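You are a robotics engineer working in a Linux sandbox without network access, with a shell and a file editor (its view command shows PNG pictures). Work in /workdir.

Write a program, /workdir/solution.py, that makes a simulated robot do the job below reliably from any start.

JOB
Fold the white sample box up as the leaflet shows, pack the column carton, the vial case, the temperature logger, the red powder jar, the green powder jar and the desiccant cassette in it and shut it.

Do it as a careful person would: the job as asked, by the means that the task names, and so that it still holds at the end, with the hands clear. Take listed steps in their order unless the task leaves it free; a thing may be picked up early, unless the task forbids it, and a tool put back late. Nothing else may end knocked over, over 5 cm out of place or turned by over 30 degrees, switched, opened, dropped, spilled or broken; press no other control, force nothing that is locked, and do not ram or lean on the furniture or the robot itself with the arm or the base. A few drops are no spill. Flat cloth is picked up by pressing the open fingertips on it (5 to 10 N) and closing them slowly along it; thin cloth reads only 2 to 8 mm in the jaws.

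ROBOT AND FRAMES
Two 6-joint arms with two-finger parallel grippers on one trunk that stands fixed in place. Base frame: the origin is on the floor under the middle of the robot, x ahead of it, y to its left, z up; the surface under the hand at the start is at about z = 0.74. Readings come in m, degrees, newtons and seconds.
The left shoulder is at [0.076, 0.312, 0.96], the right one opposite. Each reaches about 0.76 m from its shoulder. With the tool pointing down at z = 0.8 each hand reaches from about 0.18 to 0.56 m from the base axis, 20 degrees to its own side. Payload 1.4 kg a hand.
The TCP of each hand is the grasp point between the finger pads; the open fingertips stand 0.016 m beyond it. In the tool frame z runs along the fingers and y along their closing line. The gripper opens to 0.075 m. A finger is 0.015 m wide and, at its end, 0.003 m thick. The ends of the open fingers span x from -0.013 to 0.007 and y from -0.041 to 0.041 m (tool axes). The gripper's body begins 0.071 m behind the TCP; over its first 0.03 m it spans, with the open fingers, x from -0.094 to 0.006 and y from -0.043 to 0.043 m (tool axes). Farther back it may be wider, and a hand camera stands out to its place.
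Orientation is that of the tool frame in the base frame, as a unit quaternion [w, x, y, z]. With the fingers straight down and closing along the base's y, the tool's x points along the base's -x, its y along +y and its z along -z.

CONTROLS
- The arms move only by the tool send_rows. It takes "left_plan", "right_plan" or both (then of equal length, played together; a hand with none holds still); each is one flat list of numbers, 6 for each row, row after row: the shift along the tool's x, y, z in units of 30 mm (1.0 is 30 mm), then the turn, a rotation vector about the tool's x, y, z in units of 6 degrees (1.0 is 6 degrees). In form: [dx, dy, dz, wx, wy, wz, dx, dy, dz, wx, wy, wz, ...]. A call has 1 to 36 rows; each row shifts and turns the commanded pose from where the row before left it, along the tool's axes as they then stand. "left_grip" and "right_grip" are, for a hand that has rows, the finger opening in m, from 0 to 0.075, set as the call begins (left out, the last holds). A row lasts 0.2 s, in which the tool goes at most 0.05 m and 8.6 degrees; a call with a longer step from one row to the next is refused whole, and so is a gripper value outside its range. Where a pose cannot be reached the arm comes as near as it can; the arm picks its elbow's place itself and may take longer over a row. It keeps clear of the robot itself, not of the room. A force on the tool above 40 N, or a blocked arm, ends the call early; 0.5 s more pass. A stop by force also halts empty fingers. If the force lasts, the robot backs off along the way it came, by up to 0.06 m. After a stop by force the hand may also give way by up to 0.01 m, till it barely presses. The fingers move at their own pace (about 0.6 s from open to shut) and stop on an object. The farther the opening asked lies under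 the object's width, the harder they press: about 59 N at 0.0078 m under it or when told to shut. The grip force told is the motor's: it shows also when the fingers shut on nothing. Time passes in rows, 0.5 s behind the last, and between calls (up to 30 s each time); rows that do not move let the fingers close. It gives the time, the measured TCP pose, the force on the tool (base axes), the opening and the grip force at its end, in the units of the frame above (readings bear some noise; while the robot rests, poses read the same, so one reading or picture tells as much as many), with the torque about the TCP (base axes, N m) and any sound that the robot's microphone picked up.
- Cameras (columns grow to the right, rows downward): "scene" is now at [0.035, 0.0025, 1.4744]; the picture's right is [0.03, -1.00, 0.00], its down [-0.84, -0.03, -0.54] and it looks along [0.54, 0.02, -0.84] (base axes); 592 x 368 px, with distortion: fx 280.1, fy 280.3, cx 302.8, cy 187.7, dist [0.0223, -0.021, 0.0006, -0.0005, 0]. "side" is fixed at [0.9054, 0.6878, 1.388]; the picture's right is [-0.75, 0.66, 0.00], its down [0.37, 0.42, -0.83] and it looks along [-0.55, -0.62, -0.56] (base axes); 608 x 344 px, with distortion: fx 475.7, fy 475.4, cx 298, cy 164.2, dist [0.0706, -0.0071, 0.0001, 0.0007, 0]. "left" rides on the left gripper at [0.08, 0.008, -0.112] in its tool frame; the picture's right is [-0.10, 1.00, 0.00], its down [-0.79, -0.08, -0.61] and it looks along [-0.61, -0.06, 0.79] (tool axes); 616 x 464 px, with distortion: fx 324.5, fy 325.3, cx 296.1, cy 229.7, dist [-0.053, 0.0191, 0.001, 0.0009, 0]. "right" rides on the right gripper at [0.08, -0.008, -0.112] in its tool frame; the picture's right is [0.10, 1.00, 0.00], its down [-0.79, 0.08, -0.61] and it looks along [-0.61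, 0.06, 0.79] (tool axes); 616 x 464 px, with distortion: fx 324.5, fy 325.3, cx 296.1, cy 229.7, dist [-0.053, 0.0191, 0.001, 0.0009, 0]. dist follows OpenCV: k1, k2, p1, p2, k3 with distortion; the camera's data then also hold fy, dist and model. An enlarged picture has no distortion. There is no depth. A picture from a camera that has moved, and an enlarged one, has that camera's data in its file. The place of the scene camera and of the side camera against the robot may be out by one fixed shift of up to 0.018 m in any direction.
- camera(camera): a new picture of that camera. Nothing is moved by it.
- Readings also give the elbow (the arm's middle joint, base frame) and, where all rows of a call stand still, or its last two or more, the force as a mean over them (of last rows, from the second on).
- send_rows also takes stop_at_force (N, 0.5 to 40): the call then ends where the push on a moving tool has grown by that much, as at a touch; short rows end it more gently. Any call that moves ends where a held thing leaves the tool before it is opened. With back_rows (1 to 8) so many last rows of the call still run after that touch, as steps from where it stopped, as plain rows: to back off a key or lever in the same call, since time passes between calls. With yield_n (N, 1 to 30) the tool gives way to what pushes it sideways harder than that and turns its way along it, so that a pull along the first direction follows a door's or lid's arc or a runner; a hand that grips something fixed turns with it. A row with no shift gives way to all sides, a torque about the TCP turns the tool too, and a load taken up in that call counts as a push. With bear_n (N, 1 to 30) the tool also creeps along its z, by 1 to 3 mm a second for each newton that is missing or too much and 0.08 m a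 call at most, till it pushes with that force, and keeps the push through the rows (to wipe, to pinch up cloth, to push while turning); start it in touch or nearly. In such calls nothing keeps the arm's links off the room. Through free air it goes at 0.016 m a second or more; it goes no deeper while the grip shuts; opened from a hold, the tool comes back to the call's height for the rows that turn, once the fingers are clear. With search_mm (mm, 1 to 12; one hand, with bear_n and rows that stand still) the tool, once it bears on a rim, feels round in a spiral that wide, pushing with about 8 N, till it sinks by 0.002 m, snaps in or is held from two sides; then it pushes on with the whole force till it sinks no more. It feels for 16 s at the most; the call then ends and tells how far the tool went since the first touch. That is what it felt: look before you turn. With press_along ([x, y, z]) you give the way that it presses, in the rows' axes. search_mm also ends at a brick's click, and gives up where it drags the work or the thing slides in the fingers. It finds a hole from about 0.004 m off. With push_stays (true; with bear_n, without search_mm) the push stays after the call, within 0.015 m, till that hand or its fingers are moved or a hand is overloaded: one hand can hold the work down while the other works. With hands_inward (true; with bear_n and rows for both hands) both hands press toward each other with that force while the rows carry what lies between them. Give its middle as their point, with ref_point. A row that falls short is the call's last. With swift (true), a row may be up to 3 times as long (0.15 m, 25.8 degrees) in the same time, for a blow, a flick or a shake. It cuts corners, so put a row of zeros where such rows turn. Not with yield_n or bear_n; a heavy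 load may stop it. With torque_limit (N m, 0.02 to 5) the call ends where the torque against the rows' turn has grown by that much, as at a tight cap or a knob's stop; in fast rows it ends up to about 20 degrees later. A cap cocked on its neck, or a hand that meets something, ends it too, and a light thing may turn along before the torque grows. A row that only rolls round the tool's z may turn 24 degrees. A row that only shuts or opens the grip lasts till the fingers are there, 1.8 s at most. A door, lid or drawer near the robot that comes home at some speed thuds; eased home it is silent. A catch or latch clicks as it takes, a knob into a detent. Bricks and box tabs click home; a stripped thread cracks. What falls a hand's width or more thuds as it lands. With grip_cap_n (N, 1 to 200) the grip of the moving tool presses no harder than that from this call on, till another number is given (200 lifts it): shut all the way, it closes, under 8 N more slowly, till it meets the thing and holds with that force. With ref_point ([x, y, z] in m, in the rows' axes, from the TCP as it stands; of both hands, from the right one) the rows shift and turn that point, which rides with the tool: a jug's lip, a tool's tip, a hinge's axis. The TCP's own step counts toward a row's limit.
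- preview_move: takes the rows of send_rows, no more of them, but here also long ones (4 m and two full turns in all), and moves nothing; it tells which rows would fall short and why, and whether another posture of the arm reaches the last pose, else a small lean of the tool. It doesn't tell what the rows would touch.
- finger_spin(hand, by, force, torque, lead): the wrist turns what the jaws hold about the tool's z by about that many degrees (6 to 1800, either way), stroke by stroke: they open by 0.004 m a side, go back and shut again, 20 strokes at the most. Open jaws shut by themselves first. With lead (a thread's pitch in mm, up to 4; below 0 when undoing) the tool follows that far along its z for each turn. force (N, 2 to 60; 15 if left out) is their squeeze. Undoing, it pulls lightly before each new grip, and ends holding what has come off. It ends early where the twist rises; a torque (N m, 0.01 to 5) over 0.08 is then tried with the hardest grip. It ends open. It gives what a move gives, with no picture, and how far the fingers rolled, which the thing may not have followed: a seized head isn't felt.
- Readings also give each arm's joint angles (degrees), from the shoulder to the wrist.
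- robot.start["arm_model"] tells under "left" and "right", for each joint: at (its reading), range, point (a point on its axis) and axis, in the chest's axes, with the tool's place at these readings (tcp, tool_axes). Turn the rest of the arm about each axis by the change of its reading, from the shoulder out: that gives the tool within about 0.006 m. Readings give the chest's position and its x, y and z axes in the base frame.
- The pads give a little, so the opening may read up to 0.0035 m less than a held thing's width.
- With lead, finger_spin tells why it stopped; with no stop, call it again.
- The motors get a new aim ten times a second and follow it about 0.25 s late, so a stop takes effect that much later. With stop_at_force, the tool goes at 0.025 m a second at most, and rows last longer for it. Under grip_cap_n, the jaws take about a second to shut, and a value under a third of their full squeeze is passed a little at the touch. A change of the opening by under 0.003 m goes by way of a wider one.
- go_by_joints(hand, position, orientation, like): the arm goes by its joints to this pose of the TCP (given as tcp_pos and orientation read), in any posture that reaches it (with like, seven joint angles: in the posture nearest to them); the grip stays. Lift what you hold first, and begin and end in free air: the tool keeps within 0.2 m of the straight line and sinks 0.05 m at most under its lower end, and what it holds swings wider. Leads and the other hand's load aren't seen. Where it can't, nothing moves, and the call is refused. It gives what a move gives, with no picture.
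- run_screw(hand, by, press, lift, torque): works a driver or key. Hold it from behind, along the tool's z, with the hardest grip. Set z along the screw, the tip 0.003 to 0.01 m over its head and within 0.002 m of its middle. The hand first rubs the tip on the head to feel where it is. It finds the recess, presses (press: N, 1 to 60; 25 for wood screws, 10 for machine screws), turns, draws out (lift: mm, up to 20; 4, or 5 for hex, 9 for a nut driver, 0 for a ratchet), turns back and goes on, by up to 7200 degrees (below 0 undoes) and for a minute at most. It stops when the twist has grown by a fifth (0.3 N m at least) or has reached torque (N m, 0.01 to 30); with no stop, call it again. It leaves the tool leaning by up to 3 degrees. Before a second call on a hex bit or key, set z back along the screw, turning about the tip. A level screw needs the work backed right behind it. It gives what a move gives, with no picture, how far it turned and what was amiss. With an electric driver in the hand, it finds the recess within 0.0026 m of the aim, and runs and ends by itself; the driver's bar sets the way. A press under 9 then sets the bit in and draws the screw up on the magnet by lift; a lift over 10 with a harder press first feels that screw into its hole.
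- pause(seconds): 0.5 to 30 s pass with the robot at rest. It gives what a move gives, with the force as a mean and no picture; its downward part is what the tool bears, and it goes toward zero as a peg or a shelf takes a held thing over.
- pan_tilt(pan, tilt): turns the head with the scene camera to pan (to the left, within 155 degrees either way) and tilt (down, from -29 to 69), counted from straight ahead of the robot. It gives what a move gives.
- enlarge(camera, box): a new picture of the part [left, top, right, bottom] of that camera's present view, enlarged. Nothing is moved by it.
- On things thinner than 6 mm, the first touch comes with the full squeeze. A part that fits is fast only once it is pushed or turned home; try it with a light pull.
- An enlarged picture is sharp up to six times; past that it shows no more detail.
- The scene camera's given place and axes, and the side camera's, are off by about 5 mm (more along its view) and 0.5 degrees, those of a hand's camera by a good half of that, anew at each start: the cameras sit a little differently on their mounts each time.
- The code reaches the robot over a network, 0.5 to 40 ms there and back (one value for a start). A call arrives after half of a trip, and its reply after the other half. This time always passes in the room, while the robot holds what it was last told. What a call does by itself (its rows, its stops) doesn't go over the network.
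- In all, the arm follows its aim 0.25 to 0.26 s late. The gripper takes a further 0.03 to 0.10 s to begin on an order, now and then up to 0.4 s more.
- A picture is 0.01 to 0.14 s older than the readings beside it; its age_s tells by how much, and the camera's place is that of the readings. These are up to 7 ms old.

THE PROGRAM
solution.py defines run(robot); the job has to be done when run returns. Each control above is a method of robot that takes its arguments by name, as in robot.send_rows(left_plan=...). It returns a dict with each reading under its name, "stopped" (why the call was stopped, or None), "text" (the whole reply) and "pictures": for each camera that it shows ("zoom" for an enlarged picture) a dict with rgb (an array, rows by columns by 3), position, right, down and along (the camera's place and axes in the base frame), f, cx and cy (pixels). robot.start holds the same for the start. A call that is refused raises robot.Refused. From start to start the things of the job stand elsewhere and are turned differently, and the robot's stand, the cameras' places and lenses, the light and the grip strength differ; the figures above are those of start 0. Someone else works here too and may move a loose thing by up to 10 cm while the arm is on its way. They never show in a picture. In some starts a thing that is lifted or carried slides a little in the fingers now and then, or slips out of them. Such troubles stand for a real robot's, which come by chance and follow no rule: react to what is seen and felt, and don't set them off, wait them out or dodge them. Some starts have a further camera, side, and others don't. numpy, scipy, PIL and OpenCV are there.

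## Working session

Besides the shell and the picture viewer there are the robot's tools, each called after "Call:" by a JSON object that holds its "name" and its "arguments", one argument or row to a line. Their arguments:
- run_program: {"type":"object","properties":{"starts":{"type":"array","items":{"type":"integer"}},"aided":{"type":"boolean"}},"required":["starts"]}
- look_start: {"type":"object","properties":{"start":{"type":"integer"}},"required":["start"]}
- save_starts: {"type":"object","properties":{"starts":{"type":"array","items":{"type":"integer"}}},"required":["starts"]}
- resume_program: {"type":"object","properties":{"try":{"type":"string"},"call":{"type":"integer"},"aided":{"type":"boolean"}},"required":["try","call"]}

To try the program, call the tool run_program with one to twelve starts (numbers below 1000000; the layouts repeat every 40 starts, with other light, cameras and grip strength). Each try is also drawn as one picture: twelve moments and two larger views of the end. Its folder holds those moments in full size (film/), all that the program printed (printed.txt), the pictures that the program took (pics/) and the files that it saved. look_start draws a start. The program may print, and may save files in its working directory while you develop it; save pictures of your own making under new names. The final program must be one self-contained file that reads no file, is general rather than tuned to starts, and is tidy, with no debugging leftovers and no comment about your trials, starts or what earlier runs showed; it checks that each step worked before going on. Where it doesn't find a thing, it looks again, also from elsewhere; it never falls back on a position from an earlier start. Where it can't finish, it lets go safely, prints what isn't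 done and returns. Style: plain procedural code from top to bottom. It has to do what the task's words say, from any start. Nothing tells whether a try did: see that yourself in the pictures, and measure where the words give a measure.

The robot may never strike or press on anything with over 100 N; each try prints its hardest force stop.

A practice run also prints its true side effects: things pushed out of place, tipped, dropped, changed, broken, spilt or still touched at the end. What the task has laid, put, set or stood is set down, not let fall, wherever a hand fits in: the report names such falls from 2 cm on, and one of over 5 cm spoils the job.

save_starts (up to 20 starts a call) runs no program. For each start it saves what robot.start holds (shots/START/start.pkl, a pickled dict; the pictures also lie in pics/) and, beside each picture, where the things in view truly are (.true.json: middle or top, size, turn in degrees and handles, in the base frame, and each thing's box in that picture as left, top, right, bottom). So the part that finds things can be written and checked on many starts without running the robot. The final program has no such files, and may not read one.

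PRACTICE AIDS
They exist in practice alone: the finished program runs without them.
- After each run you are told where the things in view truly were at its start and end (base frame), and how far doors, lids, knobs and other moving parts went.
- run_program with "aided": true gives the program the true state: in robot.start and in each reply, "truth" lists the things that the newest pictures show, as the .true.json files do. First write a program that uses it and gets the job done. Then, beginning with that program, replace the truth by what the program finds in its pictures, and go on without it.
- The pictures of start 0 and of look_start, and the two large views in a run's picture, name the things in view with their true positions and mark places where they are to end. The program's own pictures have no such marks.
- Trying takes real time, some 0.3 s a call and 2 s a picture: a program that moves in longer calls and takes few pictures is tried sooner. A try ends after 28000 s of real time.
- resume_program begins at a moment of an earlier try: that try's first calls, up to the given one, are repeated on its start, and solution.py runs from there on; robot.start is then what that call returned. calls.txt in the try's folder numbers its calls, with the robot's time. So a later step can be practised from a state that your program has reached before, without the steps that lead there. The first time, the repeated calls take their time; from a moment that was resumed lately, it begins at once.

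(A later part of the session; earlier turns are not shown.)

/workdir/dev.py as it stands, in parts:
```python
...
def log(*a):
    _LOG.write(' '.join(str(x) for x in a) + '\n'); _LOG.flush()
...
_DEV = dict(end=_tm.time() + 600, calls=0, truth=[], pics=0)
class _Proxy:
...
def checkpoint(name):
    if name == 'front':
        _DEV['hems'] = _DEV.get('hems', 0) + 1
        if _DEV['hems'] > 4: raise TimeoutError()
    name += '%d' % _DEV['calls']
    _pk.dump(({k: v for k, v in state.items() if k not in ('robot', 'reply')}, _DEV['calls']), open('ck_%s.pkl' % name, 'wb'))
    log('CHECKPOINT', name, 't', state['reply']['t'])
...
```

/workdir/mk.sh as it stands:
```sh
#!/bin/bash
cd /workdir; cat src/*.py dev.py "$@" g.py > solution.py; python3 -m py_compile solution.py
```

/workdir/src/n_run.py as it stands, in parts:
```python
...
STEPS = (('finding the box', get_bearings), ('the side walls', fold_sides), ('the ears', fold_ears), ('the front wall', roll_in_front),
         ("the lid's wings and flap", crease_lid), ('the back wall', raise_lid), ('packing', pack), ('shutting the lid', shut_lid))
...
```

```bash
cd /workdir && cat dev.py g.py
```

```text
# ================================================================ DEV ONLY
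import pickle as _pk, time as _tm, os as _os, glob as _gl
np.set_printoptions(suppress=True, linewidth=200, precision=1)
_LOG = open('log.txt', 'w')
def log(*a):
    _LOG.write(' '.join(str(x) for x in a) + '\n'); _LOG.flush()
_SHORT = {'right side': 'nS', 'left side': 'fS', 'right front ear': 'nFE', 'left front ear': 'fFE', 'right back ear': 'nBE', 'left back ear': 'fBE', 'front wall': 'F', 'wall top': 'T', 'inner wall': 'I', 'back wall': 'B', 'lid': 'L', 'right lid wing': 'nW', 'left lid wing': 'fW', 'lid flap': 'LF'}
_DEV = dict(end=_tm.time() + 600, calls=0, truth=[], pics=0)
class _Proxy:
    def __init__(self, robot):
        self._r = robot; self.start = robot.start; self.Refused = robot.Refused
        _DEV['truth'] = robot.start.get('truth') or []
    def __getattr__(self, name):
        f = getattr(self._r, name)
        def g(**kw):
            if _tm.time() > _DEV['end']: raise TimeoutError()
            try: r = f(**kw)
            except self.Refused as e:
                log('  REFUSED', name, e); raise
            finally: _DEV['calls'] += 1
            if r.get('truth'): _DEV['truth'] = r['truth']
            if name in ('send_rows', 'go_by_joints'):
                extra = [l for l in r['text'].split('\n') if not l.startswith(('stop', 't:', 'left_', 'right_', 'chest', 'head', 'left joints', 'right joints'))]
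                if extra: log('  #%d TEXT' % _DEV['calls'], extra)
                if r['stopped']: log('  #%d STOP' % _DEV['calls'], r['stopped'][11:70], 'of', len(kw.get('right_plan') or kw.get('left_plan') or []) // 6)
            return r
        return g
def true_place():
    for t in _DEV['truth']:
        if t['name'] == 'white sample box':
            return vec(t['centre'][0] * 1000, t['centre'][1] * 1000, (t['yaw']) % 360 - 180)
def true_angles():
    known = state.setdefault('_angles', {k: 0.0 for k in _SHORT.values()})
    known.update({_SHORT[t['name'][17:]]: t['now'] for t in _DEV['truth'] if 'now' in t and t['name'][17:] in _SHORT})
    return known
def tinfo():
    seen = [_SHORT.get(t['name'][17:]) for t in _DEV['truth']]
    out = ' '.join(('%s=%.0f' if kv[0] in seen else '%s~%.0f') % kv for kv in true_angles().items() if abs(kv[1]) > 0.6)
    for t in _DEV['truth']:
        if t['name'] == 'white sample box': out += ' box %s' % true_place() + (' tilt %s' % t['tilt'] if t['tilt'] else '')
    return out
def show(hand, tag='', local=(0, 0, 16)):
    c, B = box_pose(state['place']); p, R = where(hand); r = state['reply']; a = aim(hand)
    log('#%d' % _DEV['calls'], tag, hand[0], 'tip', B.T @ (p + R @ vec(*local) - c), 'lag', B.T @ (p - a[0]), B.T @ rotvec(R @ a[1].T), 'F', wrist_force(hand), 'o %.1f g %.0f |' % (opening(hand), r[hand + '_grip_force']), tinfo())
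def checkpoint(name):
    if name == 'front':
        _DEV['hems'] = _DEV.get('hems', 0) + 1
        if _DEV['hems'] > 4: raise TimeoutError()
    name += '%d' % _DEV['calls']
    _pk.dump(({k: v for k, v in state.items() if k not in ('robot', 'reply')}, _DEV['calls']), open('ck_%s.pkl' % name, 'wb'))
    log('CHECKPOINT', name, 't', state['reply']['t'])
def restore(robot, run, name):
    s, _DEV['calls'] = _pk.load(open('/workdir/runs/%s/ck_%s.pkl' % (run, name), 'rb'))
    state['push'] = {h: np.zeros(6) for h in HANDS}; state.update(s); state['push'] = {h: np.resize(np.append(v, np.zeros(3)), 6) for h, v in state['push'].items()}; state['robot'] = robot; state['reply'] = robot.start; state.setdefault('clicks', 0)
    if state['free'].shape != MAP_SHAPE: state['free'] = np.pad(state['free'], ((0, 0), (35, 0)), 'edge')
def snap(cam, pt=(0, 0, 0), half=150):
    c, B = box_pose(state['place']); P = c + B @ vec(*pt)
    if cam in HANDS: return state['robot'].camera(camera=cam)
    pts = P + np.array([[x, y, z] for x in (-1, 1) for y in (-1, 1) for z in (-0.3, 0.3)]) * half
    if cam == 'scene': return scene_view(pts)
    v = state['side']; q = project(v, pts); H, W = v['gray'].shape
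    lo, hi = q.min(0), q.max(0); hw = min(max(hi[0] - lo[0], (hi[1] - lo[1]) * W / H) / 2 * 0.8, W / 2); hh = hw * H / W
    m = np.clip((lo + hi) / 2, (hw, hh), (W - hw, H - hh))
    return state['robot'].enlarge(camera='side', box=[int(m[0] - hw), int(m[1] - hh), int(m[0] + hw), int(m[1] + hh)])
def at(pt, R, local=(0, 0, 16)):
    c, B = box_pose(state['place']); R = B @ R
    return c + B @ vec(*pt) - R @ vec(*local), R
def tool(spin, lean=0, toward=0):
    """box-frame orientation: spin about z, then top of the tool leans `lean` deg toward azimuth `toward`"""
    return turn(vec(-sin(toward), cos(toward), 0) * lean) @ turn(Z * spin) @ DOWN
def margin(hand, pose): return inverse(hand, to_read(hand, pose))[1]
def bx(v): return box_pose(state['place'])[1] @ vec(*v)
def tip(hand, local=(0, 0, 16)):
    c, B = box_pose(state['place']); p, R = where(hand); return B.T @ (p + R @ vec(*local) - c)
def wrist_force(hand):
    """sideways force that the tips exert, from the lag of the soft wrist joints (box axes)"""
    q = inverse(hand, reading(hand))[0]; dq = inverse(hand, state['command'][hand])[0] - q
    (p, R), pts, ax = chain(hand, q)
    J = np.cross(ax, (p + R @ Z * 16 - pts) / 1000); w = 1 / (np.radians(JOINT_LAG) * JOINT_STIFFNESS + 0.02)
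    F = np.linalg.lstsq(J * w[:, None], np.radians(dq) * JOINT_STIFFNESS * w, rcond=None)[0]
    return box_pose(state['place'])[1].T @ F
_LONG = dict(nS='near wall', fS='far wall', nFE='near front ear', fFE='far front ear', nBE='near back ear', fBE='far back ear', F='front wall', T='wall top', I='inner wall', B='back wall', L='lid', nW='near wing', fW='far wing', LF='lid flap')
def sync():
    if true_place() is not None: state['place'] = true_place() + (0, 0.7, 0.3)
    state['angles'] = {_LONG[k]: v for k, v in true_angles().items()}
def _unused(): pass
def record(kind, view, **more):
    n = _DEV['calls']; _os.makedirs('looks', exist_ok=True)
    _pk.dump(dict(kind=kind, view={k: v for k, v in view.items() if k != 'gray'}, before=dict(place=state['place'], angles=dict(state['angles'])), truth=_DEV['truth'],
                  known=dict(true_angles()), hands={h: where(h) for h in HANDS}, **more), open('looks/%04d.pkl' % n, 'wb'))
def sighted(view, place, names, found, angles, share):
    n = _DEV['calls']; _os.makedirs('looks', exist_ok=True)
    _pk.dump(dict(view={k: v for k, v in view.items() if k != 'gray'}, place=place, before=dict(state['angles']), names=names, found=found, angles=angles, truth=_DEV['truth']), open('looks/%04d.pkl' % n, 'wb'))
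    short = {v: k for k, v in _LONG.items()}; tp = true_place()
    log('  look #%d t%.0f' % (n, state['reply']['t']), ' '.join('%s=%.0f' % (short[k], angles[k]) for k in names), '(%s)' % fresh(' '.join(short[k] for k in names)), found.round(), '%.2f' % share,
        '' if tp is None or norm((found - tp) * vec(1, 1, 3)) < 4 else 'ERR %s' % (found - tp))
def true_thing(name):
    for t in _DEV['truth']:
        if t['name'] == name: return dict(foot=vec(t['centre'][0], t['centre'][1], t['foot_top_z'][0]) * 1000, heading=t['yaw'], size=GOODS[name][0])
def spotted(name, view, best):
    t, f = true_thing(name), best[1]; hand = 'hand' in view
    err = None if not (t and f) else vec(*(f['foot'] - t['foot'])[:2], (f['heading'] - t['heading'] + 90) % 180 - 90 if 'jar' not in name else 0)
    if (hand and (err is None or norm(err) > 8 or best[0] > 1.5)) or not f or (err is not None and norm(err) > 5 and not hand) or f['size'] != GOODS[name][0]:
        _pk.dump(dict(view={k: v for k, v in view.items() if k != 'gray'}, name=name, truth=_DEV['truth'], place=state['place']), open('looks/t%04d%s.pkl' % (_DEV['calls'], name[:3]), 'wb'))
        log('  spot #%d' % _DEV['calls'], name[:5], 'hand' if hand else '', '%.1f' % best[0], err, f and f['size'] != GOODS[name][0] and 'SIDE' or '')
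def peek(tag):
    log('  peek #%d' % _DEV['calls'], tag); _os.makedirs('looks', exist_ok=True); r = state['reply']
    for cam in ('side', 'scene'):
        if cam in state:
            v = snap(cam, (0, 40, 50), 130); cv2.imwrite('looks/p%04d_%s.png' % (_DEV['calls'], cam), (v['rgb'] if 'rgb' in v else v['pictures']['zoom']['rgb'])[..., ::-1])
def say(tag): log('  ', tag, fresh('B L LF nBE fBE'), (true_place() - state['place']).round() if true_place() is not None else '', 'R', tip('right')[1:].round(), 'L', tip('left')[1:].round())
_DEV['trace'] = False
def trace(crease, tag):
    if tag[:2] == '--': log(tag, 'side', crease['side'], 'a%.0f' % crease['angle'], 'room %.0f' % bite_room(crease), 'P%.0f' % state['most press']); return
    short = {v: k for k, v in _LONG.items()}
    log('     %s d%.0f o%.0f r%.0f' % (tag[:8], *bite_now(crease)), 'f%.0f g%.0f' % (norm(force('right')), state['reply']['right_grip_force']), fresh(short[crease['name']]), '' if true_place() is None else 'b%.0f' % ((true_place() - state['place'])[:2] @ crease['out'][:2]))
def guarded(f):
    def run(robot):
        try: f(robot)
        except Exception as e:
            import traceback; log(traceback.format_exc()[-700:])
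    return run
def fresh(keys):
    seen = [_SHORT.get(t['name'][17:]) for t in _DEV['truth']]; A = true_angles()
    return ' '.join('%s=%.0f' % (k, A[k]) for k in keys.split() if k in seen)
def hemlog(y, z):
    w = opening('left'); t = tip('left', (6, -w / 2, 16)); R = box_axes().T @ where('left')[1]
    log('#%d' % _DEV['calls'], 'goal %.0f,%.0f at %.0f,%.0f,%.0f roll%.0f' % (y, z, t[0], t[1], t[2], atan2(-R[1, 2], -R[2, 2])), 'F', wrist_force('left').round(), 'o%.0f g%.0f' % (w, state['reply']['left_grip_force']), fresh('F T I nS fS nFE fFE'), (true_place() - state['place']).round() if true_place() is not None else '')
def earlog(side, end):
    log('   #%d' % _DEV['calls'], side, end, fresh('nS fS nFE fFE nBE fBE'), (true_place() - state['place']).round() if true_place() is not None else '')
def rlog(crease, tag):
    pin, w, roll = bite_now(crease)
    log('#%d' % _DEV['calls'], tag, 'd%.1f o%.1f r%.1f g%.0f' % (pin, w, roll, state['reply']['right_grip_force']), fresh('F T I nS fS nFE fFE'), (true_place() - state['place']).round() if true_place() is not None else '')
def staged(robot, ck=None, first=0, last=99, until=0):
    robot = _Proxy(robot); t0 = _tm.time(); _DEV['end'] = until
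    if ck: restore(robot, *ck)
    else:
        begin(robot)
        if 'side' in robot.start['pictures']: pic = robot.start['pictures']['side']; state['side'] = make_view(pic, given_pose(pic))
    for index, (name, step) in list(enumerate(STEPS))[first:last]:
        try: step()
        except TimeoutError:
            log('TIMEOUT in', name); return
        except Exception as e:
            import traceback
            log('TROUBLE', e, tinfo(), '' if isinstance(e, Trouble) else traceback.format_exc()[-900:]); checkpoint('trouble')
            if index in (0, 1, 3): return
            try: let_go_safely(); look()
            except TimeoutError: return
            except Exception as e: log('TROUBLE again', e)
        checkpoint('s%d_' % (index + 1)); log('   real %.0f cpu %.0f' % (_tm.time() - t0, _tm.process_time()))
    print('DONE')
import sys as _sys
def _wrap(name, before=None, after=None):
    f = globals()[name]
    def g(*a, **k):
        caller = _sys._getframe(1).f_code.co_name
        if before: before(caller, *a, **k)
        r = f(*a, **k)
        if after:
            try: after(caller, r, *a, **k)
            except TimeoutError: raise
            except Exception as e: log('  (log failed)', name, repr(e))
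        return r
    globals()[name] = g
def _fit_before(c, view, place, names): _DEV['fit'] = view, place, dict(state['angles'])
def _fit_after(c, r, view, place, names): sighted(view, place, names, *r)
_wrap('fit_box', None, _fit_after)
_wrap('glance', None, lambda c, r, *a: log('  glance #%d' % _DEV['calls'], state['place'].round(), '' if true_place() is None else (true_place() - state['place']).round()))
for _n in ('lift_flap', 'tip_flap', 'overbend_flap'):
    _wrap(_n, lambda c, crease, *a, _n=_n: trace(crease, '-- %s %s' % (crease['name'], _n[:4])))
def _bear_after(c, r, crease, steps, *a, **k):
    if c in ('roll_up', 'bend', 'tip_flap') or not r: trace(crease, c[:4] if r else 'stop')
_wrap('bear', None, _bear_after)
_wrap('stand_front', None, lambda c, r, goal: rlog(front_crease(), 'stand %d %s' % (goal, r)))
_wrap('front_upright', None, lambda c, r: rlog(front_crease(), 'upright %s' % r))
def _glide_after(c, r, hand, poses, *a, **k):
    if c in ('tuck_inner_wall', 'clamp_hem'):
        g = box_axes().T @ (fingertips(poses[-1]) - on_box(0, 0, 0)); hemlog(g[1], g[2])
    elif c == 'press_hem' and hand == 'right': log('#%d' % _DEV['calls'], 'press', tip('right').round(), 'f%.0f' % norm(force('right')), fresh('F T I'))
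    elif c in ('lower_lid', 'tuck_flap', 'raise_lid', 'shut_lid', 'sweep', 'stand_back_wall'): say('%s #%d' % (c[:5], _DEV['calls']))
_wrap('glide', None, _glide_after)
_wrap('glide_both', None, lambda c, r, *a, **k: say('both #%d' % _DEV['calls']))
_wrap('shift_box', lambda c, goal: log('  shift from', state['place'].round(), 'to', goal))
def _thing_after(c, found, name, view, *floor):
    if floor: return log('  held #%d' % _DEV['calls'], found and '%.1f' % found['misfit'], found and (where('left')[0] + where('left')[1] @ PAD - found['foot']) @ box_axes(), true_thing(name) and (where('left')[0] + where('left')[1] @ PAD - true_thing(name)['foot']) @ box_axes())
    if c == '<genexpr>' and not found: return
    spotted(name, view, (found['misfit'] if found else 9, found))
_wrap('find_thing', None, _thing_after)
_wrap('pick_up', None, lambda c, r, name, found, spot, unseen: log('  pick #%d' % _DEV['calls'], name[:5], r and np.round(r), 'spot', spot, 'o%.0f' % opening('left')))
_wrap('carry_in', None, lambda c, r, *a: r or log('  NOT CARRIED #%d' % _DEV['calls']))
_wrap('make_hem', lambda c: checkpoint('front'))
for _n in ('tuck_inner_wall', 'lower_lid', 'tuck_flap'):
    _wrap(_n, None, lambda c, r, *a, _n=_n: r or peek(_n))
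_wrap('lid_shut', None, lambda c, r: log('  lid_shut', r, tinfo()))
run = guarded(run)
```

```bash
cd /workdir && cat > e50.py <<'EOF'
_tidy_run, _tidy_trouble = run, trouble_with
def trouble_with(step):
    r = _tidy_trouble(step)
    index = [s for _, s in STEPS].index(step)
    if r: log('TROUBLE', STEPS[index][0], r); checkpoint('trouble')
    else: checkpoint('s%d_' % (index + 1))
    return r
def run(robot):
    _DEV['end'] = UNTIL
    _tidy_run(_Proxy(robot))
EOF
sed -i "s/UNTIL/$(( $(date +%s) + 60*62 ))/" e50.py && ./mk.sh e50.py && cp -r src src_094 && tail -5 e50.py
```

```text
    else: checkpoint('s%d_' % (index + 1))
    return r
def run(robot):
    _DEV['end'] = 1798107821
    _tidy_run(_Proxy(robot))
```

Call:
{"name": "run_program", "arguments": {
  "starts": [32,33,34,35,36,37,38,39,40,41,42,43],
  "aided": false
}}

```text
start 32: the program ran to its end; ended at 1553 s after 755 calls; force stops 1, the hardest at 40 N; side effects: none; picture: runs/094_start32/film.png
truly, at the start (base frame, m): white sample box middle [0.524, -0.289, 0.741], turned 164.0 degrees; column carton middle [0.628, 0.068, 0.754], turned -81.0 degrees; white sample box inside top [0.523, -0.29, 0.743], turned 164.0 degrees; vial case middle [0.554, 0.103, 0.754], turned -90.0 degrees; temperature logger middle [0.563, 0.009, 0.752], turned -4.0 degrees; red powder jar middle [0.481, 0.103, 0.754], turned -84.0 degrees; green powder jar middle [0.492, 0.004, 0.754], turned -84.0 degrees; desiccant cassette middle [0.429, 0.048, 0.753], turned -89.0 degrees; white sample box right side middle [0.403, -0.254, 0.741], turned to 0.0 degrees (shut 90.0, open 0.0); white sample box right front ear middle [0.434, -0.146, 0.741], turned to -0.0 degrees (shut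 90.0, open 0.0); white sample box right back ear middle [0.373, -0.361, 0.741], turned to 0.0 degrees (shut 90.0, open 0.0); white sample box front wall middle [0.554, -0.182, 0.741], turned to -0.0 degrees (shut 90.0, open 0.0); white sample box wall top middle [0.561, -0.156, 0.741], turned to -0.0 degrees (shut 90.0, open 0.0); white sample box inner wall middle [0.569, -0.13, 0.741], turned to -0.0 degrees (shut 90.0, open 0.0); white sample box back wall middle [0.494, -0.395, 0.741], turned to -0.0 degrees (shut 90.0, open 0.0); white sample box right lid wing middle [0.353, -0.468, 0.741], turned to 0.0 degrees (shut 90.0, open 0.0)
truly, at the end (base frame, m): white sample box middle [0.405, -0.176, 0.741], turned -179.0 degrees; column carton middle [0.467, -0.186, 0.753], turned -90.0 degrees; white sample box inside top [0.405, -0.177, 0.743], turned -179.0 degrees; vial case middle [0.423, -0.217, 0.753], turned -89.0 degrees; temperature logger middle [0.427, -0.14, 0.751], turned -89.0 degrees; red powder jar middle [0.361, -0.223, 0.753], turned -85.0 degrees; green powder jar middle [0.345, -0.184, 0.753], turned -85.0 degrees; desiccant cassette middle [0.429, 0.049, 0.753], turned -89.0 degrees; white sample box lid flap middle [0.407, -0.41, 0.902], turned to 70.7 degrees (shut 90.0, open 0.0); white sample box right lid wing middle [0.31, -0.35, 0.844], turned to 92.5 degrees (shut 90.0, open 0.0); white sample box lid middle [0.407, -0.359, 0.828], turned to 4.5 degrees (shut 90.0, open 0.0); white sample box left lid wing middle [0.503, -0.347, 0.843], turned to 93.3 degrees (shut 90.0, open 0.0); white sample box right back ear middle [0.331, -0.262, 0.766], turned to 86.3 degrees (shut 90.0, open 0.0); white sample box back wall middle [0.406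, -0.281, 0.757], turned to 39.0 degrees (shut 90.0, open 0.0); white sample box left back ear middle [0.481, -0.261, 0.766], turned to 84.8 degrees (shut 90.0, open 0.0); white sample box right side middle [0.303, -0.177, 0.766], turned to 89.1 degrees (shut 90.0, open 0.0)
truly, parts that move: white sample box right side turns from 90 (shut) to 0 (open) degrees: 0 at the start, 0 to 149.7 on the way, 89.1 at the end; white sample box right front ear turns from 90 (shut) to 0 (open) degrees: -0 at the start, -40.5 to 142.8 on the way, 89.6 at the end; white sample box right back ear turns from 90 (shut) to 0 (open) degrees: 0 at the start, -40.4 to 148.2 on the way, 86.3 at the end; white sample box front wall turns from 90 (shut) to 0 (open) degrees: -0 at the start, -0.3 to 90.6 on the way, 89.4 at the end; white sample box wall top turns from 90 (shut) to 0 (open) degrees: -0 at the start, -0.7 to 89.3 on the way, 87.4 at the end; white sample box inner wall turns from 90 (shut) to 0 (open) degrees: -0 at the start, -0.1 to 126.3 on the way, 91.7 at the end; white sample box back wall turns from 90 (shut) to 0 (open) degrees: -0 at the start, -2.3 to 90.5 on the way, 39 at the end; white sample box right lid wing turns from 90 (shut) to 0 (open) degrees: 0 at the start, 0 to 158.3 on the way, 92.5 at the end
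Stopped: the green powder jar was not found. Not done: packing, shutting the lid.

start 33: the program ran to its end; ended at 1358 s after 677 calls; force stops 4, the hardest at 40 N; side effects: none; picture: runs/094_start33/film.png
truly, at the start (base frame, m): white sample box middle [0.459, -0.335, 0.741], turned -167.0 degrees; column carton middle [0.561, -0.014, 0.754], turned -97.0 degrees; white sample box inside top [0.459, -0.336, 0.743], turned -167.0 degrees; vial case middle [0.5, 0.04, 0.754], turned -106.0 degrees; temperature logger middle [0.483, -0.053, 0.752], turned -20.0 degrees; red powder jar middle [0.431, 0.061, 0.754], turned -100.0 degrees; green powder jar middle [0.412, -0.038, 0.754], turned -100.0 degrees; desiccant cassette middle [0.364, 0.022, 0.753], turned -105.0 degrees; folded teal scrub top middle [0.469, 0.536, 0.769], turned -89.0 degrees; folded teal scrub top middle [0.486, 0.541, 0.749], turned -91.0 degrees; white sample box right front ear middle [0.311, -0.253, 0.741], turned to -0.0 degrees (shut 90.0, open 0.0); white sample box inner wall middle [0.422, -0.174, 0.741], turned to -0.0 degrees (shut 90.0, open 0.0); white sample box wall top middle [0.428, -0.2, 0.741], turned to -0.0 degrees (shut 90.0, open 0.0); white sample box front wall middle [0.434, -0.227, 0.741], turned to -0.0 degrees (shut 90.0, open 0.0); white sample box right side middle [0.336, -0.363, 0.741], turned to 0.0 degrees (shut 90.0, open 0.0); steel sample tray middle [0.463, 0.004, 0.746], turned -100.0 degrees
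truly, at the end (base frame, m): white sample box middle [0.333, -0.21, 0.741], turned 172.0 degrees; column carton middle [0.399, -0.238, 0.753], turned -101.0 degrees; white sample box inside top [0.333, -0.212, 0.743], turned 172.0 degrees; vial case middle [0.347, -0.255, 0.753], turned -98.0 degrees; temperature logger middle [0.37, -0.183, 0.751], turned -107.0 degrees; red powder jar middle [0.284, -0.257, 0.753], turned -109.0 degrees; green powder jar middle [0.276, -0.206, 0.753], turned -109.0 degrees; desiccant cassette middle [0.327, -0.174, 0.752], turned -99.0 degrees; white sample box back wall middle [0.32, -0.297, 0.766], turned to 87.5 degrees (shut 90.0, open 0.0); white sample box right back ear middle [0.247, -0.282, 0.766], turned to 89.4 degrees (shut 90.0, open 0.0); white sample box left back ear middle [0.395, -0.304, 0.766], turned to 89.4 degrees (shut 90.0, open 0.0); white sample box lid middle [0.332, -0.217, 0.787], turned to 94.1 degrees (shut 90.0, open 0.0); white sample box right lid wing middle [0.237, -0.201, 0.769], turned to 92.8 degrees (shut 90.0, open 0.0); white sample box left lid wing middle [0.428, -0.229, 0.768], turned to 92.3 degrees (shut 90.0, open 0.0); folded teal scrub top middle [0.469, 0.536, 0.769], turned -89.0 degrees; white sample box right side middle [0.232, -0.196, 0.766], turned to 89.6 degrees (shut 90.0, open 0.0)
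truly, parts that move: white sample box right front ear turns from 90 (shut) to 0 (open) degrees: -0 at the start, -22.5 to 147.5 on the way, 89.6 at the end; white sample box inner wall turns from 90 (shut) to 0 (open) degrees: -0 at the start, -0.3 to 122.7 on the way, 91 at the end; white sample box wall top turns from 90 (shut) to 0 (open) degrees: -0 at the start, -0.1 to 90.3 on the way, 88.1 at the end; white sample box front wall turns from 90 (shut) to 0 (open) degrees: -0 at the start, -0.2 to 90.8 on the way, 89.4 at the end; white sample box right side turns from 90 (shut) to 0 (open) degrees: 0 at the start, 0 to 144.2 on the way, 89.6 at the end; white sample box right back ear turns from 90 (shut) to 0 (open) degrees: 0 at the start, -22.4 to 147.8 on the way, 89.4 at the end; white sample box back wall turns from 90 (shut) to 0 (open) degrees: -0 at the start, -2.2 to 90.5 on the way, 87.5 at the end; white sample box right lid wing turns from 90 (shut) to 0 (open) degrees: 0 at the start, 0 to 159 on the way, 92.8 at the end
The box is folded, packed and shut.

start 34: the program ran to its end; ended at 1302 s after 622 calls; force stops 1, the hardest at 40 N; side effects: none; picture: runs/094_start34/film.png
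truly, at the start (base frame, m): white sample box middle [0.495, -0.123, 0.741], turned 176.0 degrees; column carton middle [0.573, 0.2, 0.754], turned -92.0 degrees; white sample box inside top [0.495, -0.125, 0.743], turned 176.0 degrees; vial case middle [0.507, 0.248, 0.754], turned -101.0 degrees; temperature logger middle [0.499, 0.154, 0.752], turned -15.0 degrees; red powder jar middle [0.436, 0.262, 0.754], turned -95.0 degrees; green powder jar middle [0.427, 0.162, 0.754], turned -95.0 degrees; desiccant cassette middle [0.374, 0.217, 0.753], turned -100.0 degrees; white sample box right side middle [0.369, -0.115, 0.741], turned to 0.0 degrees (shut 90.0, open 0.0); white sample box right front ear middle [0.376, -0.003, 0.741], turned to -0.0 degrees (shut 90.0, open 0.0); steel sample tray middle [0.473, 0.209, 0.746], turned -95.0 degrees; white sample box right back ear middle [0.363, -0.225, 0.741], turned to 0.0 degrees (shut 90.0, open 0.0); white sample box front wall middle [0.502, -0.013, 0.741], turned to -0.0 degrees (shut 90.0, open 0.0); white sample box wall top middle [0.503, 0.015, 0.741], turned to -0.0 degrees (shut 90.0, open 0.0); white sample box inner wall middle [0.505, 0.042, 0.741], turned to -0.0 degrees (shut 90.0, open 0.0); white sample box back wall middle [0.488, -0.234, 0.741], turned to -0.0 degrees (shut 90.0, open 0.0)
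truly, at the end (base frame, m): white sample box middle [0.377, -0.127, 0.741], turned 180.0 degrees; column carton middle [0.447, -0.134, 0.753], turned -90.0 degrees; white sample box inside top [0.377, -0.128, 0.743], turned 180.0 degrees; vial case middle [0.394, -0.169, 0.753], turned -91.0 degrees; temperature logger middle [0.404, -0.095, 0.751], turned -96.0 degrees; red powder jar middle [0.335, -0.178, 0.753], turned -96.0 degrees; green powder jar middle [0.318, -0.13, 0.753], turned -95.0 degrees; desiccant cassette middle [0.361, -0.094, 0.752], turned -90.0 degrees; white sample box right back ear middle [0.302, -0.209, 0.766], turned to 89.5 degrees (shut 90.0, open 0.0); white sample box back wall middle [0.376, -0.214, 0.766], turned to 87.5 degrees (shut 90.0, open 0.0); white sample box left back ear middle [0.451, -0.21, 0.766], turned to 89.5 degrees (shut 90.0, open 0.0); white sample box lid middle [0.377, -0.134, 0.786], turned to 94.8 degrees (shut 90.0, open 0.0); white sample box right lid wing middle [0.281, -0.13, 0.767], turned to 92.3 degrees (shut 90.0, open 0.0); white sample box right side middle [0.275, -0.126, 0.766], turned to 89.6 degrees (shut 90.0, open 0.0); steel sample tray middle [0.473, 0.209, 0.746], turned -95.0 degrees
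truly, parts that move: white sample box right side turns from 90 (shut) to 0 (open) degrees: 0 at the start, 0 to 148.1 on the way, 89.6 at the end; white sample box right front ear turns from 90 (shut) to 0 (open) degrees: -0 at the start, -33.4 to 147.4 on the way, 89.6 at the end; white sample box right back ear turns from 90 (shut) to 0 (open) degrees: 0 at the start, -33.4 to 147.9 on the way, 89.5 at the end; white sample box front wall turns from 90 (shut) to 0 (open) degrees: -0 at the start, -0.2 to 93.5 on the way, 89.4 at the end; white sample box wall top turns from 90 (shut) to 0 (open) degrees: -0 at the start, -0.1 to 89.5 on the way, 87.4 at the end; white sample box inner wall turns from 90 (shut) to 0 (open) degrees: -0 at the start, -0.2 to 127.6 on the way, 91.8 at the end; white sample box back wall turns from 90 (shut) to 0 (open) degrees: -0 at the start, -1.6 to 90.5 on the way, 87.5 at the end; white sample box right lid wing turns from 90 (shut) to 0 (open) degrees: 0 at the start, 0 to 158.4 on the way, 92.3 at the end
The box is folded, packed and shut.

start 35: the program ran to its end; ended at 1460 s after 728 calls; force stops 0; side effects: none; picture: runs/094_start35/film.png
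truly, at the start (base frame, m): white sample box middle [0.465, -0.168, 0.741], turned -174.0 degrees; column carton middle [0.548, 0.186, 0.754], turned -93.0 degrees; white sample box inside top [0.465, -0.17, 0.743], turned -174.0 degrees; vial case middle [0.483, 0.235, 0.754], turned -102.0 degrees; temperature logger middle [0.473, 0.142, 0.752], turned -16.0 degrees; red powder jar middle [0.413, 0.251, 0.754], turned -96.0 degrees; green powder jar middle [0.401, 0.152, 0.754], turned -96.0 degrees; desiccant cassette middle [0.349, 0.208, 0.753], turned -101.0 degrees; white sample box right front ear middle [0.328, -0.069, 0.741], turned to -0.0 degrees (shut 90.0, open 0.0); white sample box right side middle [0.34, -0.181, 0.741], turned to 0.0 degrees (shut 90.0, open 0.0); white sample box wall top middle [0.45, -0.031, 0.741], turned to -0.0 degrees (shut 90.0, open 0.0); white sample box inner wall middle [0.447, -0.004, 0.741], turned to -0.0 degrees (shut 90.0, open 0.0); white sample box front wall middle [0.453, -0.058, 0.741], turned to -0.0 degrees (shut 90.0, open 0.0); steel sample tray middle [0.449, 0.197, 0.746], turned -96.0 degrees; white sample box right back ear middle [0.352, -0.291, 0.741], turned to 0.0 degrees (shut 90.0, open 0.0); white sample box left front ear middle [0.578, -0.043, 0.741], turned to -0.0 degrees (shut 90.0, open 0.0)
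truly, at the end (base frame, m): white sample box middle [0.389, -0.142, 0.741], turned 176.0 degrees; column carton middle [0.456, -0.158, 0.753], turned -94.0 degrees; white sample box inside top [0.389, -0.143, 0.743], turned 176.0 degrees; vial case middle [0.401, -0.186, 0.753], turned -90.0 degrees; temperature logger middle [0.413, -0.11, 0.751], turned -95.0 degrees; red powder jar middle [0.344, -0.191, 0.753], turned -102.0 degrees; green powder jar middle [0.328, -0.143, 0.753], turned -101.0 degrees; desiccant cassette middle [0.369, -0.102, 0.752], turned -93.0 degrees; white sample box right back ear middle [0.309, -0.22, 0.766], turned to 89.6 degrees (shut 90.0, open 0.0); white sample box back wall middle [0.384, -0.229, 0.766], turned to 87.5 degrees (shut 90.0, open 0.0); white sample box left back ear middle [0.458, -0.229, 0.766], turned to 89.6 degrees (shut 90.0, open 0.0); white sample box lid middle [0.389, -0.149, 0.786], turned to 94.8 degrees (shut 90.0, open 0.0); white sample box right lid wing middle [0.293, -0.14, 0.767], turned to 92.8 degrees (shut 90.0, open 0.0); white sample box right side middle [0.288, -0.135, 0.766], turned to 89.6 degrees (shut 90.0, open 0.0); steel sample tray middle [0.449, 0.197, 0.746], turned -96.0 degrees; white sample box left lid wing middle [0.485, -0.152, 0.767], turned to 92.4 degrees (shut 90.0, open 0.0)
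truly, parts that move: white sample box right front ear turns from 90 (shut) to 0 (open) degrees: -0 at the start, -20.9 to 145.9 on the way, 89.6 at the end; white sample box right side turns from 90 (shut) to 0 (open) degrees: 0 at the start, 0 to 143.7 on the way, 89.6 at the end; white sample box wall top turns from 90 (shut) to 0 (open) degrees: -0 at the start, -0.1 to 90.2 on the way, 87.9 at the end; white sample box inner wall turns from 90 (shut) to 0 (open) degrees: -0 at the start, -0.4 to 122.7 on the way, 91.3 at the end; white sample box front wall turns from 90 (shut) to 0 (open) degrees: -0 at the start, -0.2 to 90.6 on the way, 89.4 at the end; white sample box right back ear turns from 90 (shut) to 0 (open) degrees: 0 at the start, -20.9 to 147.6 on the way, 89.6 at the end; white sample box left front ear turns from 90 (shut) to 0 (open) degrees: -0 at the start, -23.3 to 146.8 on the way, 89.6 at the end; white sample box right lid wing turns from 90 (shut) to 0 (open) degrees: 0 at the start, 0 to 159 on the way, 92.8 at the end
The box is folded, packed and shut.

start 36: the program ran to its end; ended at 1223 s after 612 calls; force stops 1, the hardest at 40 N; side effects: none; picture: runs/094_start36/film.png
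truly, at the start (base frame, m): white sample box middle [0.352, -0.228, 0.741], turned -159.0 degrees; column carton middle [0.434, 0.11, 0.754], turned -91.0 degrees; white sample box inside top [0.353, -0.23, 0.743], turned -159.0 degrees; vial case middle [0.367, 0.157, 0.754], turned -100.0 degrees; temperature logger middle [0.36, 0.063, 0.752], turned -14.0 degrees; red powder jar middle [0.296, 0.17, 0.754], turned -94.0 degrees; green powder jar middle [0.288, 0.07, 0.754], turned -94.0 degrees; desiccant cassette middle [0.234, 0.124, 0.753], turned -99.0 degrees; steel sample tray middle [0.334, 0.117, 0.746], turned -94.0 degrees; white sample box front wall middle [0.313, -0.125, 0.741], turned to -0.0 degrees (shut 90.0, open 0.0); white sample box wall top middle [0.303, -0.099, 0.741], turned to -0.0 degrees (shut 90.0, open 0.0); white sample box inner wall middle [0.293, -0.074, 0.741], turned to -0.0 degrees (shut 90.0, open 0.0); white sample box left front ear middle [0.429, -0.078, 0.741], turned to -0.0 degrees (shut 90.0, open 0.0); white sample box right front ear middle [0.195, -0.168, 0.741], turned to -0.0 degrees (shut 90.0, open 0.0); white sample box left side middle [0.47, -0.183, 0.741], turned to 0.0 degrees (shut 90.0, open 0.0); white sample box right side middle [0.235, -0.273, 0.741], turned to 0.0 degrees (shut 90.0, open 0.0)
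truly, at the end (base frame, m): white sample box middle [0.374, -0.15, 0.741], turned 171.0 degrees; column carton middle [0.444, -0.168, 0.753], turned -98.0 degrees; white sample box inside top [0.374, -0.152, 0.743], turned 171.0 degrees; vial case middle [0.384, -0.192, 0.764], turned -99.0 degrees; temperature logger middle [0.405, -0.118, 0.751], turned -101.0 degrees; red powder jar middle [0.325, -0.193, 0.753], turned -104.0 degrees; green powder jar middle [0.315, -0.144, 0.753], turned -103.0 degrees; desiccant cassette middle [0.362, -0.113, 0.752], turned -101.0 degrees; white sample box back wall middle [0.361, -0.237, 0.766], turned to 87.5 degrees (shut 90.0, open 0.0); white sample box right back ear middle [0.288, -0.222, 0.766], turned to 89.4 degrees (shut 90.0, open 0.0); folded teal scrub top middle [0.369, 0.586, 0.769], turned -89.0 degrees; white sample box left back ear middle [0.435, -0.244, 0.766], turned to 89.4 degrees (shut 90.0, open 0.0); white sample box lid middle [0.373, -0.157, 0.787], turned to 94.6 degrees (shut 90.0, open 0.0); folded teal scrub top middle [0.386, 0.591, 0.749], turned -91.0 degrees; white sample box right lid wing middle [0.278, -0.14, 0.768], turned to 93.2 degrees (shut 90.0, open 0.0); white sample box right side middle [0.274, -0.135, 0.766], turned to 89.6 degrees (shut 90.0, open 0.0)
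truly, parts that move: white sample box front wall turns from 90 (shut) to 0 (open) degrees: -0 at the start, -0.3 to 92 on the way, 89.4 at the end; white sample box wall top turns from 90 (shut) to 0 (open) degrees: -0 at the start, -0 to 89.3 on the way, 87.4 at the end; white sample box inner wall turns from 90 (shut) to 0 (open) degrees: -0 at the start, -0.3 to 124.4 on the way, 91.7 at the end; white sample box left front ear turns from 90 (shut) to 0 (open) degrees: -0 at the start, -18.7 to 147.1 on the way, 89.6 at the end; white sample box right front ear turns from 90 (shut) to 0 (open) degrees: -0 at the start, -25.5 to 145.4 on the way, 89.6 at the end; white sample box left side turns from 90 (shut) to 0 (open) degrees: 0 at the start, 0 to 142.2 on the way, 89.1 at the end; white sample box right side turns from 90 (shut) to 0 (open) degrees: 0 at the start, 0 to 145.4 on the way, 89.6 at the end; white sample box right back ear turns from 90 (shut) to 0 (open) degrees: 0 at the start, -25.5 to 148.1 on the way, 89.4 at the end
The box is folded, packed and shut.

start 37: the program ran to its end; ended at 1259 s after 625 calls; force stops 1, the hardest at 40 N; side effects: none; picture: runs/094_start37/film.png
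truly, at the start (base frame, m): white sample box middle [0.45, -0.183, 0.741], turned -180.0 degrees; column carton middle [0.538, 0.141, 0.754], turned -92.0 degrees; white sample box inside top [0.45, -0.184, 0.743], turned -180.0 degrees; vial case middle [0.472, 0.189, 0.754], turned -101.0 degrees; temperature logger middle [0.464, 0.096, 0.752], turned -15.0 degrees; red powder jar middle [0.401, 0.204, 0.754], turned -95.0 degrees; green powder jar middle [0.392, 0.104, 0.754], turned -95.0 degrees; desiccant cassette middle [0.339, 0.159, 0.753], turned -100.0 degrees; white sample box right front ear middle [0.324, -0.071, 0.741], turned to -0.0 degrees (shut 90.0, open 0.0); white sample box right side middle [0.324, -0.183, 0.741], turned to 0.0 degrees (shut 90.0, open 0.0); white sample box front wall middle [0.45, -0.072, 0.741], turned to -0.0 degrees (shut 90.0, open 0.0); white sample box wall top middle [0.449, -0.044, 0.741], turned to -0.0 degrees (shut 90.0, open 0.0); white sample box inner wall middle [0.449, -0.018, 0.741], turned to -0.0 degrees (shut 90.0, open 0.0); white sample box right back ear middle [0.325, -0.293, 0.741], turned to 0.0 degrees (shut 90.0, open 0.0); white sample box back wall middle [0.45, -0.293, 0.741], turned to -0.0 degrees (shut 90.0, open 0.0); steel sample tray middle [0.438, 0.15, 0.746], turned -95.0 degrees
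truly, at the end (base frame, m): white sample box middle [0.377, -0.149, 0.741], turned 171.0 degrees; column carton middle [0.446, -0.168, 0.753], turned -98.0 degrees; white sample box inside top [0.377, -0.151, 0.743], turned 171.0 degrees; vial case middle [0.39, -0.195, 0.753], turned -98.0 degrees; temperature logger middle [0.405, -0.118, 0.751], turned -99.0 degrees; red powder jar middle [0.327, -0.196, 0.753], turned -105.0 degrees; green powder jar middle [0.318, -0.146, 0.753], turned -105.0 degrees; desiccant cassette middle [0.364, -0.111, 0.752], turned -99.0 degrees; white sample box back wall middle [0.364, -0.236, 0.766], turned to 87.5 degrees (shut 90.0, open 0.0); white sample box right back ear middle [0.291, -0.221, 0.766], turned to 89.4 degrees (shut 90.0, open 0.0); white sample box left back ear middle [0.438, -0.243, 0.766], turned to 89.4 degrees (shut 90.0, open 0.0); white sample box lid middle [0.376, -0.156, 0.786], turned to 94.7 degrees (shut 90.0, open 0.0); white sample box right lid wing middle [0.282, -0.139, 0.768], turned to 93.9 degrees (shut 90.0, open 0.0); white sample box right side middle [0.277, -0.134, 0.766], turned to 89.6 degrees (shut 90.0, open 0.0); folded teal scrub top middle [0.468, 0.636, 0.769], turned -89.0 degrees; white sample box left lid wing middle [0.472, -0.169, 0.768], turned to 91.7 degrees (shut 90.0, open 0.0)
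truly, parts that move: white sample box right front ear turns from 90 (shut) to 0 (open) degrees: -0 at the start, -31.2 to 145.9 on the way, 89.6 at the end; white sample box right side turns from 90 (shut) to 0 (open) degrees: 0 at the start, 0 to 147.5 on the way, 89.6 at the end; white sample box front wall turns from 90 (shut) to 0 (open) degrees: -0 at the start, -0.2 to 93.2 on the way, 89.4 at the end; white sample box wall top turns from 90 (shut) to 0 (open) degrees: -0 at the start, -0 to 86.7 on the way, 85.3 at the end; white sample box inner wall turns from 90 (shut) to 0 (open) degrees: -0 at the start, -0.1 to 126 on the way, 93.8 at the end; white sample box right back ear turns from 90 (shut) to 0 (open) degrees: 0 at the start, -31.1 to 147 on the way, 89.4 at the end; white sample box back wall turns from 90 (shut) to 0 (open) degrees: -0 at the start, -1.6 to 90.5 on the way, 87.5 at the end; white sample box right lid wing turns from 90 (shut) to 0 (open) degrees: 0 at the start, 0 to 160.8 on the way, 93.9 at the end
The box is folded, packed and shut.

start 38: the program ran to its end; ended at 789 s after 393 calls; force stops 0; side effects: none; picture: runs/094_start38/film.png
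truly, at the start (base frame, m): white sample box middle [0.336, -0.236, 0.741], turned 165.0 degrees; column carton middle [0.424, 0.102, 0.754], turned -92.0 degrees; white sample box inside top [0.336, -0.237, 0.743], turned 165.0 degrees; vial case middle [0.358, 0.149, 0.754], turned -101.0 degrees; temperature logger middle [0.35, 0.056, 0.752], turned -15.0 degrees; red powder jar middle [0.287, 0.163, 0.754], turned -95.0 degrees; green powder jar middle [0.278, 0.063, 0.754], turned -95.0 degrees; desiccant cassette middle [0.225, 0.118, 0.753], turned -100.0 degrees; white sample box right front ear middle [0.244, -0.095, 0.741], turned to -0.0 degrees (shut 90.0, open 0.0); steel sample tray middle [0.324, 0.11, 0.746], turned -95.0 degrees; white sample box wall top middle [0.372, -0.102, 0.741], turned to -0.0 degrees (shut 90.0, open 0.0); white sample box front wall middle [0.365, -0.129, 0.741], turned to -0.0 degrees (shut 90.0, open 0.0); white sample box inner wall middle [0.379, -0.076, 0.741], turned to -0.0 degrees (shut 90.0, open 0.0); white sample box right side middle [0.215, -0.203, 0.741], turned to 0.0 degrees (shut 90.0, open 0.0); white sample box right back ear middle [0.187, -0.31, 0.741], turned to 0.0 degrees (shut 90.0, open 0.0); white sample box left front ear middle [0.486, -0.159, 0.741], turned to -0.0 degrees (shut 90.0, open 0.0)
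truly, at the end (base frame, m): white sample box middle [0.367, -0.249, 0.741], turned 171.0 degrees; column carton middle [0.424, 0.102, 0.754], turned -92.0 degrees; white sample box inside top [0.367, -0.25, 0.743], turned 171.0 degrees; vial case middle [0.358, 0.149, 0.754], turned -101.0 degrees; temperature logger middle [0.35, 0.056, 0.752], turned -15.0 degrees; red powder jar middle [0.287, 0.163, 0.754], turned -95.0 degrees; green powder jar middle [0.278, 0.063, 0.754], turned -95.0 degrees; desiccant cassette middle [0.225, 0.118, 0.753], turned -100.0 degrees; white sample box right back ear middle [0.277, -0.321, 0.769], turned to 85.6 degrees (shut 90.0, open 0.0); white sample box left back ear middle [0.431, -0.346, 0.769], turned to 84.3 degrees (shut 90.0, open 0.0); white sample box back wall middle [0.35, -0.358, 0.741], turned to -0.0 degrees (shut 90.0, open 0.0); white sample box lid middle [0.333, -0.462, 0.741], turned to 0.0 degrees (shut 90.0, open 0.0); white sample box right lid wing middle [0.219, -0.448, 0.742], turned to 0.0 degrees (shut 90.0, open 0.0); white sample box right side middle [0.264, -0.233, 0.765], turned to 82.3 degrees (shut 90.0, open 0.0); folded teal scrub top middle [0.368, 0.586, 0.769], turned -89.0 degrees; white sample box lid flap middle [0.318, -0.562, 0.742], turned to 0.0 degrees (shut 90.0, open 0.0)
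truly, parts that move: white sample box right front ear turns from 90 (shut) to 0 (open) degrees: -0 at the start, -25.3 to 145.6 on the way, 84.7 at the end; white sample box wall top turns from 90 (shut) to 0 (open) degrees: -0 at the start, -0.1 to 12.2 on the way, 1.8 at the end; white sample box front wall turns from 90 (shut) to 0 (open) degrees: -0 at the start, -0.3 to 92.7 on the way, 52.6 at the end; white sample box inner wall turns from 90 (shut) to 0 (open) degrees: -0 at the start, -0.1 to 126.9 on the way, 72.2 at the end; white sample box right side turns from 90 (shut) to 0 (open) degrees: 0 at the start, 0 to 145.3 on the way, 82.3 at the end; white sample box right back ear turns from 90 (shut) to 0 (open) degrees: 0 at the start, -25.3 to 148.2 on the way, 85.6 at the end; white sample box left front ear turns from 90 (shut) to 0 (open) degrees: -0 at the start, -26.4 to 145.7 on the way, 84.8 at the end; white sample box lid turns from 90 (shut) to 0 (open) degrees: 0 at the start, -0.1 to 0.2 on the way, 0 at the end

start 39: the program ran to its end; ended at 1243 s after 617 calls; force stops 1, the hardest at 40 N; side effects: none; picture: runs/094_start39/film.png
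truly, at the start (base frame, m): white sample box middle [0.387, -0.165, 0.741], turned -170.0 degrees; column carton middle [0.471, 0.149, 0.754], turned -92.0 degrees; white sample box inside top [0.387, -0.166, 0.743], turned -170.0 degrees; vial case middle [0.405, 0.197, 0.754], turned -101.0 degrees; temperature logger middle [0.397, 0.104, 0.752], turned -15.0 degrees; red powder jar middle [0.334, 0.212, 0.754], turned -95.0 degrees; green powder jar middle [0.326, 0.112, 0.754], turned -95.0 degrees; desiccant cassette middle [0.272, 0.167, 0.753], turned -100.0 degrees; white sample box front wall middle [0.369, -0.056, 0.741], turned to -0.0 degrees (shut 90.0, open 0.0); white sample box right front ear middle [0.245, -0.075, 0.741], turned to -0.0 degrees (shut 90.0, open 0.0); white sample box wall top middle [0.364, -0.029, 0.741], turned to -0.0 degrees (shut 90.0, open 0.0); white sample box inner wall middle [0.359, -0.002, 0.741], turned to -0.0 degrees (shut 90.0, open 0.0); white sample box right side middle [0.263, -0.186, 0.741], turned to 0.0 degrees (shut 90.0, open 0.0); white sample box left front ear middle [0.492, -0.033, 0.741], turned to -0.0 degrees (shut 90.0, open 0.0); steel sample tray middle [0.372, 0.158, 0.746], turned -95.0 degrees; white sample box left side middle [0.511, -0.144, 0.741], turned to 0.0 degrees (shut 90.0, open 0.0)
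truly, at the end (base frame, m): white sample box middle [0.386, -0.149, 0.741], turned 171.0 degrees; column carton middle [0.456, -0.167, 0.753], turned -100.0 degrees; white sample box inside top [0.385, -0.151, 0.743], turned 171.0 degrees; vial case middle [0.4, -0.193, 0.753], turned -99.0 degrees; temperature logger middle [0.415, -0.118, 0.751], turned -99.0 degrees; red powder jar middle [0.339, -0.194, 0.753], turned -106.0 degrees; green powder jar middle [0.329, -0.146, 0.753], turned -104.0 degrees; desiccant cassette middle [0.374, -0.109, 0.752], turned -99.0 degrees; white sample box back wall middle [0.372, -0.236, 0.766], turned to 87.5 degrees (shut 90.0, open 0.0); white sample box right back ear middle [0.299, -0.22, 0.766], turned to 89.4 degrees (shut 90.0, open 0.0); white sample box left back ear middle [0.447, -0.243, 0.766], turned to 89.4 degrees (shut 90.0, open 0.0); white sample box lid middle [0.384, -0.156, 0.787], turned to 94.1 degrees (shut 90.0, open 0.0); white sample box right lid wing middle [0.291, -0.139, 0.769], turned to 95.6 degrees (shut 90.0, open 0.0); folded teal scrub top middle [0.419, 0.636, 0.769], turned -89.0 degrees; white sample box right side middle [0.285, -0.133, 0.766], turned to 89.6 degrees (shut 90.0, open 0.0); white sample box left lid wing middle [0.479, -0.168, 0.769], turned to 94.1 degrees (shut 90.0, open 0.0)
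truly, parts that move: white sample box front wall turns from 90 (shut) to 0 (open) degrees: -0 at the start, -0.3 to 90.7 on the way, 89.4 at the end; white sample box right front ear turns from 90 (shut) to 0 (open) degrees: -0 at the start, -24.4 to 146.5 on the way, 89.6 at the end; white sample box wall top turns from 90 (shut) to 0 (open) degrees: -0 at the start, -0 to 89.5 on the way, 87.4 at the end; white sample box inner wall turns from 90 (shut) to 0 (open) degrees: -0 at the start, -0.3 to 131.1 on the way, 91.8 at the end; white sample box right side turns from 90 (shut) to 0 (open) degrees: 0 at the start, 0 to 144.9 on the way, 89.6 at the end; white sample box left front ear turns from 90 (shut) to 0 (open) degrees: -0 at the start, -18.9 to 145.5 on the way, 89.6 at the end; white sample box left side turns from 90 (shut) to 0 (open) degrees: 0 at the start, 0 to 142.5 on the way, 89.1 at the end; white sample box right lid wing turns from 90 (shut) to 0 (open) degrees: 0 at the start, 0 to 163.5 on the way, 95.6 at the end
The box is folded, packed and shut.

start 40: the program ran to its end; ended at 1493 s after 728 calls; force stops 2, the hardest at 40 N; side effects: none; picture: runs/094_start40/film.png
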